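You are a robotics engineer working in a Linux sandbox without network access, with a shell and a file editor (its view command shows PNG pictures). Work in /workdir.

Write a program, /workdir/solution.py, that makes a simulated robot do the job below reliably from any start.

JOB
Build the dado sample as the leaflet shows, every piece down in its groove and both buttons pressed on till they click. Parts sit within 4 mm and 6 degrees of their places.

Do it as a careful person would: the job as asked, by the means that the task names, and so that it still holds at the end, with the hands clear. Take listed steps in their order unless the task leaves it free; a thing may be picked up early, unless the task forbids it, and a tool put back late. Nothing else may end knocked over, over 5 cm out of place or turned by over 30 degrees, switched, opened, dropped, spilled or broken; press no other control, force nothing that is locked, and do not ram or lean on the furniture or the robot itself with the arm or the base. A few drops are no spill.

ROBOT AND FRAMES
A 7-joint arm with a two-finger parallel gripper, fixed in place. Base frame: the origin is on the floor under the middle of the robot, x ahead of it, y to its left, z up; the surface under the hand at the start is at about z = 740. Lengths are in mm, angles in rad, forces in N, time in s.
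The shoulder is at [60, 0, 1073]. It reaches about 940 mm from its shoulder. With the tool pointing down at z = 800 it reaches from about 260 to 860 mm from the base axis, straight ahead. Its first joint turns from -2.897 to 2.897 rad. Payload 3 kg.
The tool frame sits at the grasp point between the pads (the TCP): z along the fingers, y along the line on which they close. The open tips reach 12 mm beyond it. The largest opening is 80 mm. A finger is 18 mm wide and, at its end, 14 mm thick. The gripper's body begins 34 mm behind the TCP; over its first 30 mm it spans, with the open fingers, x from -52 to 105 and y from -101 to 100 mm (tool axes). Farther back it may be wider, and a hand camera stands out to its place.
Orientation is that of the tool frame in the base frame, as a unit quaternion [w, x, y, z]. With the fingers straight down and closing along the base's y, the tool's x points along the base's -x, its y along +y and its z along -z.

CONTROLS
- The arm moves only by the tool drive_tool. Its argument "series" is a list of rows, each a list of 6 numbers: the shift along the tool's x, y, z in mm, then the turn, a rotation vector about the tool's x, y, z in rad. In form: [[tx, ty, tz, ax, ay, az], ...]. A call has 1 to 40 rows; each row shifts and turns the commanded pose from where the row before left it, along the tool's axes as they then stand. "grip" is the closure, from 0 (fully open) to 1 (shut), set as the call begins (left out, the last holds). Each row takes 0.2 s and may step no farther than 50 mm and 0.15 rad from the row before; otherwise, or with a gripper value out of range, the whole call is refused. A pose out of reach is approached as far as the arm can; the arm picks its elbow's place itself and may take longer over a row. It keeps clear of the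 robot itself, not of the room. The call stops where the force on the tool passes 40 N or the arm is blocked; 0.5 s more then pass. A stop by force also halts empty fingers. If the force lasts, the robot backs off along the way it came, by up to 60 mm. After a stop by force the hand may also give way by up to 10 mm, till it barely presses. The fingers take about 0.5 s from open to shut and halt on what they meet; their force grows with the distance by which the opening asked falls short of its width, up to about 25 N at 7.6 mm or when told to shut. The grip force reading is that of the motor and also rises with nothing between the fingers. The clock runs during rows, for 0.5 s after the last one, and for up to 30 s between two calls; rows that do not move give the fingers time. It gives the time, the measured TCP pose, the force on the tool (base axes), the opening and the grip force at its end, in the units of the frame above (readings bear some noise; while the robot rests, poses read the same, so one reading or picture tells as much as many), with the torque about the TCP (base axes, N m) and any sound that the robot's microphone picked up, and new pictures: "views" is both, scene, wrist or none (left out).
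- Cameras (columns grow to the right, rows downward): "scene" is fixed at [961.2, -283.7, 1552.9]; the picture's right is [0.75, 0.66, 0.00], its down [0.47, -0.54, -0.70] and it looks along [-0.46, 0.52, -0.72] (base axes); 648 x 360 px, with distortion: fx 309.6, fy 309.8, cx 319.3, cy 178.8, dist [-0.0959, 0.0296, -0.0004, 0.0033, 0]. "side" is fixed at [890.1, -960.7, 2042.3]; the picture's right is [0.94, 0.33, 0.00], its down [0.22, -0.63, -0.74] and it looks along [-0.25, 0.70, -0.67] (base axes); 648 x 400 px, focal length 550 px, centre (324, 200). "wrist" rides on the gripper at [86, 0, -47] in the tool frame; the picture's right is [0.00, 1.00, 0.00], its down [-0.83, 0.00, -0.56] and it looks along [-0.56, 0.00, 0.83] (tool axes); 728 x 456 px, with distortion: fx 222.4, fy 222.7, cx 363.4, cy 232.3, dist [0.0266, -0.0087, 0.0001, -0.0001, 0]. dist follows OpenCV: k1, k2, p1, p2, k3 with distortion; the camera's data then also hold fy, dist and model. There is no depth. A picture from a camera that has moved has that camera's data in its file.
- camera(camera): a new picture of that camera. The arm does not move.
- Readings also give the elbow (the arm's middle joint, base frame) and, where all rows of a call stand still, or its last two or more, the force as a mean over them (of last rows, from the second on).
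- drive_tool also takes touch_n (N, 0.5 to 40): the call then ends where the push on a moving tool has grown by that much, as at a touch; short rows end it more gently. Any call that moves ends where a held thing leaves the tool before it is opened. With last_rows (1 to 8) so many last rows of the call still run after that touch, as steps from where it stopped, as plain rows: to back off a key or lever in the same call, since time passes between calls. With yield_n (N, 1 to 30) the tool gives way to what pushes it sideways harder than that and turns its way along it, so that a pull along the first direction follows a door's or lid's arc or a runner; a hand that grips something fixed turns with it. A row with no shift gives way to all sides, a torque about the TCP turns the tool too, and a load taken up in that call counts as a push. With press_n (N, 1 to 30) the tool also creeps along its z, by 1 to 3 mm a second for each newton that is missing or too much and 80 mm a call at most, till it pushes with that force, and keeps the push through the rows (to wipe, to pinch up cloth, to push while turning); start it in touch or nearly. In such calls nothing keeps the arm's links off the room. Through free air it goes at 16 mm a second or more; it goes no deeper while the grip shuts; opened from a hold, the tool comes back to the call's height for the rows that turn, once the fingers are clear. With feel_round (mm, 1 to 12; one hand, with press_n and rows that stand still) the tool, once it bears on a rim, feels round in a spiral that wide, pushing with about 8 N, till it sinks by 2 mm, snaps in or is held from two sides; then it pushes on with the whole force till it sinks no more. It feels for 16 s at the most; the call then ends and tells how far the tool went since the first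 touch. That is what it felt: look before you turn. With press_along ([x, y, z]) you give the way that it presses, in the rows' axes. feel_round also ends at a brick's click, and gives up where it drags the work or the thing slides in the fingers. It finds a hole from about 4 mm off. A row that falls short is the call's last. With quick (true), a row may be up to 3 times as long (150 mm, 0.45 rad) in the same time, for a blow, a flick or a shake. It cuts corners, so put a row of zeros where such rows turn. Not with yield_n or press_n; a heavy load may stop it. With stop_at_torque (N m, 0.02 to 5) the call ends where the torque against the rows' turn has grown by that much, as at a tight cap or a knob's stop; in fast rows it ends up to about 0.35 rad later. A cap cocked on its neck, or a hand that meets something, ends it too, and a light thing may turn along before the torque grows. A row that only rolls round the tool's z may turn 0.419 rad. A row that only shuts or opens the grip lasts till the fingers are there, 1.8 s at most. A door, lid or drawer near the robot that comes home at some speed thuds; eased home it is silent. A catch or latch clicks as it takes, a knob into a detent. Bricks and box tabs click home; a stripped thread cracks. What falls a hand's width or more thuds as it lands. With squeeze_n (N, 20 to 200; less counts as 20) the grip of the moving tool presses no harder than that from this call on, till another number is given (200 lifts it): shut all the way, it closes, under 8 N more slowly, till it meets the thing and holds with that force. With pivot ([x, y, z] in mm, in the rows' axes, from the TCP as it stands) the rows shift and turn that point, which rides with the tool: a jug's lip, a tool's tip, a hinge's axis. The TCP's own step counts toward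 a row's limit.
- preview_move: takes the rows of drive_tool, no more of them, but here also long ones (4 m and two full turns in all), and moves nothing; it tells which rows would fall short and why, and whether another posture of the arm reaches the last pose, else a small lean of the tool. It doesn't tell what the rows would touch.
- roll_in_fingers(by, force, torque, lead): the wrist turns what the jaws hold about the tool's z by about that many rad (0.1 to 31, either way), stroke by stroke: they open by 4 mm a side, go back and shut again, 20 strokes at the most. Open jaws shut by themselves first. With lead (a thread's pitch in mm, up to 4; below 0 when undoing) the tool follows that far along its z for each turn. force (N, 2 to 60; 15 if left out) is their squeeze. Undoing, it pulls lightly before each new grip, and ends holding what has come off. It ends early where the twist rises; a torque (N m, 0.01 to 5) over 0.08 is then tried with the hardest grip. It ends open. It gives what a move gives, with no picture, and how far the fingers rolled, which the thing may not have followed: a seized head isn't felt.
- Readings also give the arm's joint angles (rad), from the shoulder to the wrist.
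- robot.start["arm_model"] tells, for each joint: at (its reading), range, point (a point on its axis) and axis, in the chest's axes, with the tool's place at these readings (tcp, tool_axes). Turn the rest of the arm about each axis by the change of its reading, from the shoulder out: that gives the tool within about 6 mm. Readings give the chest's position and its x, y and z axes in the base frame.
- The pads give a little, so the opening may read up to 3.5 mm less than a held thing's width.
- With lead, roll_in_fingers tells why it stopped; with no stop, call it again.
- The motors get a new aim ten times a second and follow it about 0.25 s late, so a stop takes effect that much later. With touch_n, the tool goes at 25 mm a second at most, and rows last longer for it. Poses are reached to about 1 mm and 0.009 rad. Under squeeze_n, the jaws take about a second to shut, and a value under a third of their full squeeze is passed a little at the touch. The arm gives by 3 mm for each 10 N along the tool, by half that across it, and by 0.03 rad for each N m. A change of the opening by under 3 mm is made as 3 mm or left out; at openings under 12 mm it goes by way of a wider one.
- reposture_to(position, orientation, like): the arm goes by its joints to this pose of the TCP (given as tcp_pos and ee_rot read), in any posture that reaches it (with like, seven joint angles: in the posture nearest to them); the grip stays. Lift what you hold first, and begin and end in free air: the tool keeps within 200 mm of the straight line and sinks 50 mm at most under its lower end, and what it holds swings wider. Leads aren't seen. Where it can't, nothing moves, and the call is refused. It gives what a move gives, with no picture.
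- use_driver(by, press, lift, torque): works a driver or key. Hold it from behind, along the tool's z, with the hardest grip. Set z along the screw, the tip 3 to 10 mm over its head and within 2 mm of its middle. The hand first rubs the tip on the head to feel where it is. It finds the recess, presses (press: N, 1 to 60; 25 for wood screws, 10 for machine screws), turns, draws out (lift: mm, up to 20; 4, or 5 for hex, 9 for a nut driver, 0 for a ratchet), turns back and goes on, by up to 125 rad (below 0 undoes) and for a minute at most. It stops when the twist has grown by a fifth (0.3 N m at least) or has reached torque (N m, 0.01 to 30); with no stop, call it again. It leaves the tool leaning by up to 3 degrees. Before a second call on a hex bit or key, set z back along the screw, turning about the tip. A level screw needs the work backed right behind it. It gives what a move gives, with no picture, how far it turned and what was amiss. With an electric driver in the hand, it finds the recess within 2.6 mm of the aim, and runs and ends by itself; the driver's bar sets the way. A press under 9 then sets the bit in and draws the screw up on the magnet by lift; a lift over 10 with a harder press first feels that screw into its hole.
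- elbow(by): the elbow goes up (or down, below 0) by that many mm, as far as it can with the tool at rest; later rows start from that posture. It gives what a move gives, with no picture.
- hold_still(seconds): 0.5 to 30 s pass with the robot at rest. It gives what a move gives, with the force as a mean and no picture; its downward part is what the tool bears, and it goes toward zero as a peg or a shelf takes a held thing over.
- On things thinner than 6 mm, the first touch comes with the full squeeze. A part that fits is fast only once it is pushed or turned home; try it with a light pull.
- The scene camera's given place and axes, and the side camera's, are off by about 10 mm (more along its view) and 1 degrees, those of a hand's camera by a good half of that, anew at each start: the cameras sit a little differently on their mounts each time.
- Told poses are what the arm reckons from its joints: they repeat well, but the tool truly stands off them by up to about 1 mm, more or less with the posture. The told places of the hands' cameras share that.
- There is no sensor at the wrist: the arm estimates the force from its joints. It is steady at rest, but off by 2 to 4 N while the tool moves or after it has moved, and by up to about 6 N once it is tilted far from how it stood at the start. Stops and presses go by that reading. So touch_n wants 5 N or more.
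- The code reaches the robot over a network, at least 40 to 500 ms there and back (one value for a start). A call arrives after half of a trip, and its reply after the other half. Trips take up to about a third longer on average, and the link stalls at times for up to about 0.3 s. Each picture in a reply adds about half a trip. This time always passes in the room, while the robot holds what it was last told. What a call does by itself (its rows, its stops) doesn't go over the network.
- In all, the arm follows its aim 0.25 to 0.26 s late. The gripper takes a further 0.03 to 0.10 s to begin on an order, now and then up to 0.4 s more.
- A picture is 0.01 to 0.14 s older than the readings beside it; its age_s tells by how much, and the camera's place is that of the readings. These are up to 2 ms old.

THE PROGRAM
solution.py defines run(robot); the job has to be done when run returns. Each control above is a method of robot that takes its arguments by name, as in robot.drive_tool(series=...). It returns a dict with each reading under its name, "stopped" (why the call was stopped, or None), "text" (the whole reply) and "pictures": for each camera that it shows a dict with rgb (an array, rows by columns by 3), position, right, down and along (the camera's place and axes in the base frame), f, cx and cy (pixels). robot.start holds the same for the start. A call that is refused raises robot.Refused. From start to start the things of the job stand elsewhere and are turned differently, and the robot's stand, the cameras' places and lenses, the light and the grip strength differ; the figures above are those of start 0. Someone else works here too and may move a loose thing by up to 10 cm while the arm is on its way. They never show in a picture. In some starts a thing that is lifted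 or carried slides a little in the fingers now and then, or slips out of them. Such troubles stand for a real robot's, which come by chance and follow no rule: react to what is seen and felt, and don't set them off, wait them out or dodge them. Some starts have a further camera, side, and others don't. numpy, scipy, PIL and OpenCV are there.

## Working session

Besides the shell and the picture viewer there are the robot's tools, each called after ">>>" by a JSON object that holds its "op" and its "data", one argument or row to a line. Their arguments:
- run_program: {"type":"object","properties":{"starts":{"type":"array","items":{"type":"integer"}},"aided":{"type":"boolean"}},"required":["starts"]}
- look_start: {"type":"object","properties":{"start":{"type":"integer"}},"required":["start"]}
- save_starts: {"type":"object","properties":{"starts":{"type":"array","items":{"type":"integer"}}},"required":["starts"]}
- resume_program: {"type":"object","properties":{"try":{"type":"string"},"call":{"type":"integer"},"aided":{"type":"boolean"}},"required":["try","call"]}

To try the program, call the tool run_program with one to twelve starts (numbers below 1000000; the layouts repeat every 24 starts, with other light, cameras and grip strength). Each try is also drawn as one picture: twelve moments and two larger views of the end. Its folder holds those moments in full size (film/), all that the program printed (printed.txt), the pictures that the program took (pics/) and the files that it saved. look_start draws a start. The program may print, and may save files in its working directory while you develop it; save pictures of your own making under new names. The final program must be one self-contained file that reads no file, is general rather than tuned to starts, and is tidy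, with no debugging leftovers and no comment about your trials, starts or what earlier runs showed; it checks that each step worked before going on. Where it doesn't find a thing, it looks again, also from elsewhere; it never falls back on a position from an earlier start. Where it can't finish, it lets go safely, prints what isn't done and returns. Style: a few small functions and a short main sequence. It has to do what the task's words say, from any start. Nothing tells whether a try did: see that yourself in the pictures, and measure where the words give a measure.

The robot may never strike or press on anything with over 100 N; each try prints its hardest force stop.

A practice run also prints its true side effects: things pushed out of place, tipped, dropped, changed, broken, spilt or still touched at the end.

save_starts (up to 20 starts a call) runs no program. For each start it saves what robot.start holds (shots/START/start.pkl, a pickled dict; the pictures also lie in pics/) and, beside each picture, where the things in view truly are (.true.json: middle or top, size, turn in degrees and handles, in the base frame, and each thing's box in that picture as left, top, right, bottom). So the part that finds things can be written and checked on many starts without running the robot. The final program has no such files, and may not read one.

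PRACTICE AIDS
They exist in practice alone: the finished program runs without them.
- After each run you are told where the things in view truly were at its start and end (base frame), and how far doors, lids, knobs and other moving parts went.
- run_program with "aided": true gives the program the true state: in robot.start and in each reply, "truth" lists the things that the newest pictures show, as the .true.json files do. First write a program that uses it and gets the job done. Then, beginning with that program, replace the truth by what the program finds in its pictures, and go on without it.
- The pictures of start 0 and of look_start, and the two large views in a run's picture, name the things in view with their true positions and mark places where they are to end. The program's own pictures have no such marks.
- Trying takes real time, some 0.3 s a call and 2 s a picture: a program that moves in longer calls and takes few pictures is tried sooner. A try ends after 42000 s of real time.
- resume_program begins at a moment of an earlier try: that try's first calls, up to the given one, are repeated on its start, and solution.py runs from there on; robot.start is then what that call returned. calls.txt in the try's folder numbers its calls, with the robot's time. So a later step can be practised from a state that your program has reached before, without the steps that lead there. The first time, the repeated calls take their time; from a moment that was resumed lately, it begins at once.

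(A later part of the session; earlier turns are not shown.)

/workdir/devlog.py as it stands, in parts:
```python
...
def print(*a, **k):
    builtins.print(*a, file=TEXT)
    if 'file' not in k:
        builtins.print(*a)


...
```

```bash
cd /workdir; cat src/i_plan.py
```

```text
# ---------------------------------------------------------------- how to get a part to a place

PAD_AHEAD = 3.0
LEANS = (0, 10, 20, 27, 35, 45, 55, 63, 70, 80)
FINGER_GAPS = (10.0, 6.0, 4.0, 2.5)
WORK_ROOM = Boxes.of([(-290, 290, -200, -55, -20, 40)])
BEHIND = Boxes.of([(-300, 300, 40, 500, -100, 100)])
Hold = namedtuple("Hold", "tool width cost")  # the tool's pose in the part's frame and the width between the pads
Effort = namedtuple("Effort", "cost blockers room", defaults=([], NOTHING))
OUT_OF_REACH = Effort(np.inf)
Move = namedtuple("Move", "like hold place last blockers room")
Shove = namedtuple("Shove", "tool opening shift press")
Stroke = namedtuple("Stroke", "rake hold place shift")
RAKE_HOLDS = [Hold(frame((-115, 0, 19.5)) @ turned(Z, yaw) @ turned(Y, 180 - lean) @ frame(-PAD_AHEAD * Z), 24, 0)
              for yaw, lean in ((0, 20), (180, -20), (180, -35), (180, -48), (0, 0), (180, 0))]
RAKE_SETS = [(slope, turn) for slope in (30, 20, 42, 55) for turn in (180, 90, 270) if slope > 20 or turn != 180]


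@functools.cache
def holds_of(kind):
    shape, found = kind.shape, []
    for axis in np.flatnonzero(shape.size < 60)[:1 if kind.round else 3]:
        spots = [(shape.middle[k],) if k == axis else values for k, values in enumerate(kind.spots)]
        for ranked, side, quarter, angle in itertools.product(itertools.product(*map(enumerate, spots)), (1, -1), range(4), LEANS):
            (ranks, spot), y, z = zip(*ranked), side * np.eye(3)[axis], np.eye(3)[axis - 1]
            tool = frame(spot, np.c_[np.cross(y, z), y, z]) @ turned(Y, 90 * quarter + angle) @ frame(-PAD_AHEAD * Z)
            end_in_sight = abs(spot[0]) < 20 or min(spot[0] * tool[0, [0, 2]]) > -1
            if end_in_sight and PALM.at(tool).gap(shape.bulk) > 2.5:
                found.append(Hold(tool, shape.size[axis], 0.1 * sum(ranks)))
    return found


@functools.cache
def askew_holds_of(kind):
    """Holds with the hand tipped sideways to the part's faces: good enough to lift it out of a tight place."""
    bulk, found = kind.shape.bulk, []
    for hold, roll, back in itertools.product(holds_of(kind), np.radians((12, -12, 18, -18, 24, -24)), (0, 4)):
        tool = hold.tool @ frame((PAD_AHEAD - back) * Z, roll * X) @ frame(-PAD_AHEAD * Z)
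        width, pads = hold.width / np.cos(roll) + 24 * abs(np.tan(roll)), np.outer((1, -1), Y) * (hold.width / 2 - 2) + (PAD_AHEAD + 3) * Z
        if width < 70 and bulk.depth(apply(tool, pads)).max() < 0 and hand_boxes(width + 5).at(tool).gap(bulk, 3) > 2:
            found.append(Hold(tool, width, hold.cost + 4 * abs(roll)))
    return found


def room_for(tool, width, obstacles):
    """The widest opening that leaves the fingers as much room outside as inside, and the hand's clearance then."""
    gaps = [hand_boxes(width + 2 * gap).at(tool).gap(obstacles, 12) for gap in FINGER_GAPS]
    best = np.argmax(np.minimum(gaps, FINGER_GAPS) + 0.01 * np.array(gaps))
    return width + 2 * FINGER_GAPS[best], gaps[best]


def rests_for(bench, part, keep_clear=NOTHING):
    """Poses in which the part can be put down for a while, on flat ground away from edges and tall things, each with a cost."""
    shape, pitch, rests = part.kind.shape, 8, []
    plan = lattice((-596, 600, -316, 120), pitch)
    grid = apply(bench.kit, plan)
    spots, level = grid.reshape(-1, 3), bench.kit[2, 3] + 1
    spots[:, 2] = ground(Boxes.join([bench.boxes(part), BEHIND.grown(-30).at(bench.kit), keep_clear, *bench.snags]), spots)
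    cost = np.maximum(130 - pitch * ndimage.distance_transform_edt(grid[..., 2] < level + 50), 0).ravel() / 60
    cost += np.maximum(np.abs(np.linalg.norm(spots[:, :2], axis=1) - 540) - 100, 0) / 100
    cost += np.maximum(120 + Boxes.of([(*TABLE_SPAN[:4], -200, 200)]).depth(plan.reshape(-1, 3)), 0) / 60
    cost += np.linalg.norm(plan + 130 * Y, axis=2).ravel() / 600 + np.where(spots[:, 2] < level, 0, np.inf)
    for face, yaw in itertools.product(part.kind.faces + part.kind.ends, range(0, 360, 30)):
        R, lift = turned(Z, yaw)[:3, :3] @ face, np.abs(face[2]) @ shape.size / 2
        footprint = (np.abs(lattice((-200, 201, -200, 201), pitch) @ R) < shape.size / 2 + 12).all(2).astype(np.uint8)
        flat = cv2.morphologyEx(grid[..., 2], cv2.MORPH_GRADIENT, footprint, borderValue=0).ravel() < 1
        free = np.flatnonzero(flat & np.isfinite(cost) & (not part.kind.round or abs(face[2, 2]) > 0.9))
        for k in free[fittest(spots[free] / 4, -cost[free], 4, 1)]:
            rests.append((frame(spots[k] + lift * Z, bench.kit[:3, :3] @ R) @ frame(-shape.middle), cost[k] + 6 * (lift > 100)))
    return rests + cradles(bench, part)


def cradles(bench, part):
    """Rests over the racks' empty slots: for a button on its side, where it can't roll, and for the top rail on a tenon."""
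    if part.kind not in (BUTTON, TOP_RAIL):
        return []
    height, axis, yaws, cost = (26.8, X, (90, 270), 0.5) if part.kind is BUTTON else (154.5, Y, (0, 180), 6)
    spots = apply(bench.kit, [(x, y, height) for x in (-RACK_X, RACK_X) for y in RACK_YS[:2]])
    free = ground(Boxes.join([bench.boxes(part), *bench.snags]), spots) < bench.kit[2, 3] + 19
    return [(frame(spot, bench.kit[:3, :3]) @ turned(Z, yaw) @ turned(axis, side) @ frame(-part.kind.shape.middle), cost)
            for spot in spots[free] for yaw in yaws for side in (90, 270)]


def next_faces(bench, button):
    """Poses that take a button on towards its foot: from its head onto its side, and from there upright."""
    shape, goals = button.kind.shape, []
    rests = cradles(bench, button) if button.pose[2, 2] < -0.2 else [rest for rest in rests_for(bench, button) if rest[0][2, 2] > 0.9]
    for (rest, cost), tip in itertools.product(rests, (0, 10, -10, 20, -20, 27, -27)):
        tipped = rest @ button.kind.about_middle(turned(X, tip))
        low, level = (apply(T, shape.corners)[:, 2].min() for T in (tipped, rest))
        if tipped[2, 2] > button.pose[2, 2] + 0.25:
            goals.append((shifted(tipped, (level - low) * Z), cost + abs(tip) / 30))
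    return goals


def cheapest_way(cost, first, last):
    """The cost of the cheapest chain (place, hold), (next place, same hold), ... from a first place to a last, and the chain."""
    reach, trail, best, way = np.where(first, 0, np.inf).astype(cost.dtype), [], np.inf, []
    while len(trail) < 4 and reach.min() < best:
        trail.append((reach, (reach[:, None] + cost).min(0)))
        reach = (trail[-1][1] + cost).min(1)
        place = np.where(last, reach, np.inf).argmin()
        if last[place] and reach[place] < best:
            best, way = reach[place], []
            for before, held in trail[::-1]:
                hold = (held + cost[place]).argmin()
                way = [((before + cost[:, hold]).argmin(), hold), (place, hold)] + way
                place = way[0][0]
    return best, way


class Planner:
    """Finds how to bring a part to one of some goals, by way of rests and with loose parts moved aside if need be."""

    def __init__(self, joints, bench, part, movable=(), mouth=0, holds=()):
        self.joints, self.bench, self.part, self.holds = joints, bench, part, holds or holds_of(part.kind)
        self.headroom = max(120, mouth + 38)
        self.movable = {other: other.boxes.grown(2.5 * (other.kind.shape.size[2] > 55)) for other in movable}
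        self.fixed = bench.boxes(part, *movable)
        self.tools = np.array([hold.tool for hold in self.holds])

    def leanings(self, place):
        """For each hold, how far the hand leans and the part's weight twists it; infinite under the table or out of reach."""
        tools = place @ self.tools
        lowest = (tools[:, 2, :3] @ hand_boxes(30).corners().T).min(1) + tools[:, 2, 3]
        lean, tilt = np.arccos(np.clip(-tools[:, 2, 2], -1, 1)), np.abs(tools[:, 2, 1])
        lever = np.linalg.norm((tools[:, :3, 3] - apply(place, self.part.kind.shape.middle))[:, :2], axis=1)
        return np.where(((lowest > TABLE_Z) | (tilt > 0.1)) & (lean < 1.6) & (tilt < 0.65) & self.joints.within_reach(tools),
                        lean * (1 + lean) + 2 * tilt + lever / 40 + [hold.cost for hold in self.holds], np.inf)

    def hand_at(self, place, hold):
        """The hand's boxes, or None if it would touch what can't be moved."""
        hand = hand_boxes(hold.width + 2 * FINGER_GAPS[-1]).at(place @ hold.tool)
        return hand if hand.gap(self.fixed, 2) > 1.2 and hand.gap(ROBOT_FOOT) > 25 else None

    def effort(self, place, hold, headroom=120):
        """How awkward this hold is there and above (infinite: can't be done), the loose parts in its way, and the room it takes."""
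        tool, hand = place @ hold.tool, self.hand_at(place, hold)
        if not hand:
            return Effort(np.inf)
        strain = 0
        for height in (headroom, 50, 0):
            low = self.joints.posture(shifted(tool, height * Z))
            strain = max(strain, self.joints.strain(low))
            if strain > 2 or self.joints.links(low).gap(self.fixed) < 10:
                return OUT_OF_REACH
        room = Boxes.join([hand.grown(0.5), self.joints.links(low).grown(8)])
        lifted = self.part.kind.shape.bulk.at(shifted(place, 7 * Z)).grown(-2.5)
        blockers = [other for other, boxes in self.movable.items() if min(room.gap(boxes, 1), lifted.gap(other.boxes, 1)) < 0]
        staying = Boxes.join([self.fixed, *(boxes for other, boxes in self.movable.items() if other not in blockers)])
        tight = max(0, 3 / (room_for(tool, hold.width, staying)[1] + 0.5) - 0.5)
        return Effort(tight + max(0, strain - 0.25) + 6 * len(blockers), blockers, room)

    def first_move(self, start, goals, rests):
        """The first move of the best way from a pose, if there is one, given (pose, cost) of the goals and of the rests."""
        alike, turns = self.part.kind.alike, self.tools[:, :3, :3]
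        places, prices = zip(*[(start @ like, 0) for like in alike], *goals, *rests)
        cost = np.array([self.leanings(place) + price + 1.7 for place, price in zip(places, prices)], np.float32)
        for k, miss in itertools.product(range(len(alike)), self.part.misses):
            cost[k] += 3 * ((places[k][:3, :3] @ turns * miss[:3, :3]).sum((1, 2)) > 2.9)
        index, known, failures, best = np.arange(len(places)) - len(alike), {}, np.zeros(len(places)), (np.inf, [])
        last = (index >= 0) & (index < len(goals))
        while len(known) < 8000:
            least, way = cheapest_way(cost, index < 0, last)
            if best[0] <= least + 0.01 + len(known) / 1000:
                break
            for place, hold in sorted(set(way) - set(known)):
                effort = known[place, hold] = self.effort(places[place], self.holds[hold], self.headroom if last[place] else 120)
                cost[place, hold] += effort.cost - 0.2
                cost[place] += 3 * (effort is OUT_OF_REACH) * (turns == turns[hold]).all((1, 2))
                if effort.cost == np.inf:
                    failures[place] += 1
                    if failures[place] == 40:
                        cost[place, [k for k in np.flatnonzero(cost[place] < np.inf) if not self.hand_at(places[place], self.holds[k])]] = np.inf
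                    break
            else:
                best = min(best, (sum(cost[stop] for stop in way), way))
        way, efforts = best[1], [known[stop] for stop in best[1]]
        return way and Move(alike[way[0][0]], self.holds[way[0][1]], places[way[1][0]], len(way) == 2,
                            sum((e.blockers for e in efforts), []), Boxes.join(e.room for e in efforts))

    def askew_holds(self):
        """The askew holds for which the hand has room where the part lies."""
        places = [self.part.pose @ like for like in self.part.kind.alike]
        return [hold for hold in askew_holds_of(self.part.kind)
                if any(place[2] @ hold.tool[:, 2] < -0.6 and self.hand_at(place, hold) for place in places)]

    def touches(self, shift):
        """Where fingertips slide the part by a shift, behind it or on it, with their opening and the force to press with."""
        part, way, others = self.part, unit(shift), self.bench.boxes(self.part)
        corners, across = part.boxes.corners(), np.cross(unit(shift), Z)
        half, top, opening = np.ptp(corners @ way) / 2, corners[:, 2].max(), 80 * (np.ptp(corners @ across) > 120)
        track = lattice((-15, 35 + np.linalg.norm(shift), opening / 2 - 3, opening / 2 + 16), 3).reshape(-1, 3)
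        tracks = np.r_[track, track * (1, -1, 1)] @ (way, across, Z)
        for aside in (0, 35, -35) if opening else (0,):
            behind = part.middle * (1, 1, 0) - (half + 18) * way + aside * across
            floor = ground(others, behind + tracks).max()
            if top > floor + 5 and np.abs(across @ part.pose[:3, :3]).max() > 0.98:
                yield behind + (floor + 1.7) * Z, opening, 0
        for ahead in (0, half - 9) * bool(half > 0.8 * np.ptp(corners[:, 2])):
            point = part.middle + ahead * way
            height = ground(part.boxes, point[None])[0]
            if height > part.middle[2]:
                yield point * (1, 1, 0) + height * Z, 0, 7

    def shove_by(self, shift):
        """How the hand can slide the part by a shift, if it can."""
        way, others = unit(shift), self.bench.boxes(self.part)
        for lean, (point, opening, press), yaw in itertools.product((0, 25, -25, 45, -45), self.touches(shift), (0, 180, 90, 270)):
            tool = tips_at(point, frame(rot=np.c_[way, np.cross(way, Z), -Z]) @ turned(Z, yaw) @ turned(Y, lean), opening)
            lead = hand_boxes(opening).at(tool).gap(self.part.boxes)
            path = [shifted(tool, k * (shift + (lead + 2) * way)) for k in np.linspace(0, 1, 8)]
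            if (lead > (-3 if press else 2) and not (opening and yaw % 180)
                    and all(hand_boxes(opening).at(T).gap(others) > 1 for T in path)
                    and all(self.joints.strain(self.joints.posture(T)) < 2 for T in (tool, path[-1], shifted(tool, 60 * Z)))):
                return Shove(tool, opening, (path[-1] - tool)[:3, 3], press)
        return None

    def slides(self, lengths, bearings):
        """The shifts over the ground for which the part has room, each with its pose after it."""
        part, others = self.part, self.bench.boxes(self.part)
        for length, bearing in itertools.product(lengths, bearings):
            shift = length * turned(Z, bearing)[:3, 0]
            end = levelled(part.kind, shifted(part.pose, shift), others)
            free = min(part.boxes.at(frame(k * shift + 3 * Z)).gap(others) for k in np.linspace(0, 1, 12)) > min(0, part.boxes.gap(others))
            on_table = Boxes.of([(*TABLE_SPAN[:4], -200, 200)]).at(self.bench.kit).depth(part.middle[None] + shift)[0] < -12
            if free and on_table and part.kind.shape.bulk.at(end).gap(others) > -1:
                yield shift, end

    def first_shove(self, goals, rests):
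        """The shortest slide by hand after which there is a way, if there is one."""
        heading = bearing_of(self.part.pose[:3, np.abs(self.part.pose[2, :3]).argmin()])
        for shift, end in self.slides((10, 20, 32, 50, 75, 110), heading + np.array((0, 90, 180, 270, 45, 135, 225, 315))):
            shove = self.shove_by(shift)
            if shove and self.first_move(end, goals, rests):
                return shove
        return None

    def stroke_by(self, shift, rail, hold):
        """How a rail in this hold, sloping down, can draw or sweep the part by a shift, if it can."""
        part, way, raker = self.part, unit(shift), Planner(self.joints, self.bench, rail, holds=[hold])
        foot = part.middle * (1, 1, 0) + (part.boxes.corners()[:, 2].min() + 2) * Z
        body, others = Boxes.join([rail.kind.shape.bulk, hand_boxes(hold.width).at(hold.tool)]), self.bench.boxes(part, rail)
        for slope, turn in RAKE_SETS:
            place = frame(foot) @ turned(Z, bearing_of(way) + turn) @ frame(14 * X) @ turned(Y, slope) @ frame(-136.5 * X)
            back = next((by for by in range(0, 150, 3) if body.at(shifted(place, -by * way)).gap(part.boxes) > 0), None)
            if back is not None and raker.leanings(shifted(place, -back * way))[0] < np.inf:
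                lag = 18 * way * (turn == 180)  # a rail that draws rides up a little first
                path = [shifted(place, step - back * way) for step in np.linspace(-14 * way, shift + lag, 14)]
                if all(body.at(T).gap(others) > 1 for T in path) and max(raker.effort(T, hold).cost for T in (path[0], path[-1])) < np.inf:
                    return Stroke(rail, hold, path[0], (path[-1] - path[0])[:3, 3])
        return None

    def strokes(self, goals, rests):
        """Strokes with the top rail, in easy holds first: those after which there is a way, then those that bring the part nearer."""
        part, options, nearer = self.part, [], []
        for rail, hold in itertools.product([other for other in self.movable if other.kind is TOP_RAIL], RAKE_HOLDS):
            taker = Planner(self.joints, self.bench, rail, self.bench.loose(rail, part), holds=[hold])
            cost = min(taker.leanings(rail.pose @ like)[0] + taker.effort(rail.pose @ like, hold).cost for like in TOP_RAIL.alike)
            options += [(cost, rail, hold)] * bool(cost < np.inf)
        slides = sorted(self.slides((30, 60, 100, 150), bearing_of(self.bench.kit[:3, 0]) + np.arange(0, 360, 22.5)),
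                        key=lambda slide: np.linalg.norm((part.middle + slide[0])[:2]))
        for _, rail, hold in sorted(options, key=lambda option: option[0]):
            strokes = [(stroke, end) for shift, end in slides for stroke in [self.stroke_by(shift, rail, hold)] if stroke]
            yield from itertools.islice((stroke for stroke, end in strokes if self.first_move(end, goals, rests)), 1)
            nearer += [stroke for stroke, _ in strokes[:1] if unit(part.middle[:2]) @ stroke.shift[:2] < -30]
        yield from nearer

    def best_rest(self, rests):
        """The best of the rests that can be reached with the first hold, if any."""
        rests = sorted(((self.leanings(place)[0] + price, place) for place, price in rests), key=lambda rest: rest[0])
        return next((place for cost, place in rests if cost < np.inf and self.effort(place, self.holds[0]).cost < np.inf), None)
```

```bash
cd /workdir; cmp final_v3.py solution.py && echo "solution.py is the tested version"; python -c "import ast;ast.parse(open('solution.py').read());print('parses')"; echo '--- imports'; grep -nE '^\s*(import|from) ' solution.py; echo '--- file access / aids / leftovers'; grep -nE '\bopen\(|pickle|np\.load|np\.save|imread|imwrite|truth|\.true|TODO|debug|devlog' solution.py; echo '--- prints'; grep -n 'print(' solution.py; echo '--- main'; tail -75 solution.py
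```

```text
solution.py is the tested version
parses
--- imports
7:import contextlib
8:import copy
9:import functools
10:import itertools
11:from collections import namedtuple
13:import cv2
14:import numpy as np
15:from numpy.linalg import inv
16:from scipy import ndimage
17:from scipy.spatial import ConvexHull, cKDTree
18:from scipy.spatial.transform import Rotation
--- file access / aids / leftovers
--- prints
1554:                print("Going on:", trouble)
1844:                    print("Trying again:", trouble)
1947:            print("Pressing the shoe moulding back into its groove.")
1977:                print("Trying again:", trouble)
1992:        print("The sample is built and both buttons have clicked.")
1994:        print(f"Giving up, as {trouble}. Not fitted:", ", ".join(kind.name for kind, _, _ in to_do) or SHOE.name)
--- main

    def roll_in(self, shoe):
        """With the shut fingertips' edge, pushes the shoe moulding's foot back over its groove and draws its shoulder down."""
        arm = self.arm

        def edge_at(y, z):
            return shoe.pose @ frame((0, y, z)) @ turned(Z, 90) @ turned(Y, 155) @ frame((9, 0, -12))
        arm.grip(0)
        self.go(edge_at(-40, 60))
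        self.look(True)
        arm.settle(edge_at(-16, 14.5), within=0.6)
        arm.drive(between(arm.pose, edge_at(-3, 14.5), 0.7), touch_n=6)
        arm.drive([edge_at(-12, 27)])
        arm.settle(edge_at(1, 27), within=0.6)
        arm.drive(between(arm.pose, edge_at(1, 14), 0.7), touch_n=6)
        arm.drive(between(arm.pose, shifted(arm.pose, shoe.pose[:3, :3] @ (0, -5.5, -3.5)), 0.7), touch_n=10)
        arm.drive([edge_at(-12, 27)])
        arm.follow([between(arm.pose, edge_at(-40, 60))])

    def inspect_shoe(self):
        """A jolt can roll the fitted shoe moulding onto the rim of its shallow groove. Looks for that and sets it right."""
        shoe, tries = next(part for part in self.bench.parts if part.kind is SHOE), 0
        while not self.sits(shoe, shoe.pose, lean=25, further=80):
            demand(tries < 4, "the shoe moulding doesn't sit in its groove any more")
            print("Pressing the shoe moulding back into its groove.")
            self.roll_in(shoe)
            tries += 1

    def fit(self, kind, foot, mouths):
        """One step of the leaflet."""
        bench, clicks = self.bench, self.arm.clicks

        def home():
            return bench.base @ frame(foot)
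        part = min((p for p in bench.parts if p.kind is kind and not p.seated),
                   key=lambda p: 1e4 if p.pose is None else np.linalg.norm(p.middle - home()[:3, 3]))
        for attempt in range(9):
            try:
                if attempt in (3, 6):
                    self.check([p for p in bench.parts if p.kind is not LEAFLET and not p.seated], self.survey())
                if attempt:
                    self.find_base()
                    self.locate(part)
                if not attempt or not kind.down_in(part.pose, home() @ frame(2.5 * (kind is BUTTON) * Z)):
                    if kind is BUTTON:
                        self.stand_up(part)
                    self.insert(self.take(part, [(home() @ like, 0) for like in kind.alike], mouths[0]).place, mouths)
                    demand(kind is BUTTON or self.sits(part, min((home() @ like for like in kind.alike), key=lambda T: apart(T, part.pose)[1])),
                           f"the {kind.name} doesn't sit in its place")
                if kind is BUTTON:
                    self.press(home(), clicks)
                part.pose, part.seated = home(), True
                return
            except Trouble as trouble:
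                print("Trying again:", trouble)
                self.recover()
        raise Trouble(f"the {kind.name} can't be fitted")


def run(robot):
    builder, to_do = Builder(robot), list(STEPS)
    try:
        builder.take_stock()
        for part in builder.bench.parts:
            builder.fetch(part)
        while to_do:
            builder.fit(*to_do[0])
            to_do.pop(0)
        builder.inspect_shoe()
        print("The sample is built and both buttons have clicked.")
    except Exception as trouble:
        print(f"Giving up, as {trouble}. Not fitted:", ", ".join(kind.name for kind, _, _ in to_do) or SHOE.name)
        builder.set_down()
    builder.arm.rise(80)
    builder.arm.grip(80)
```

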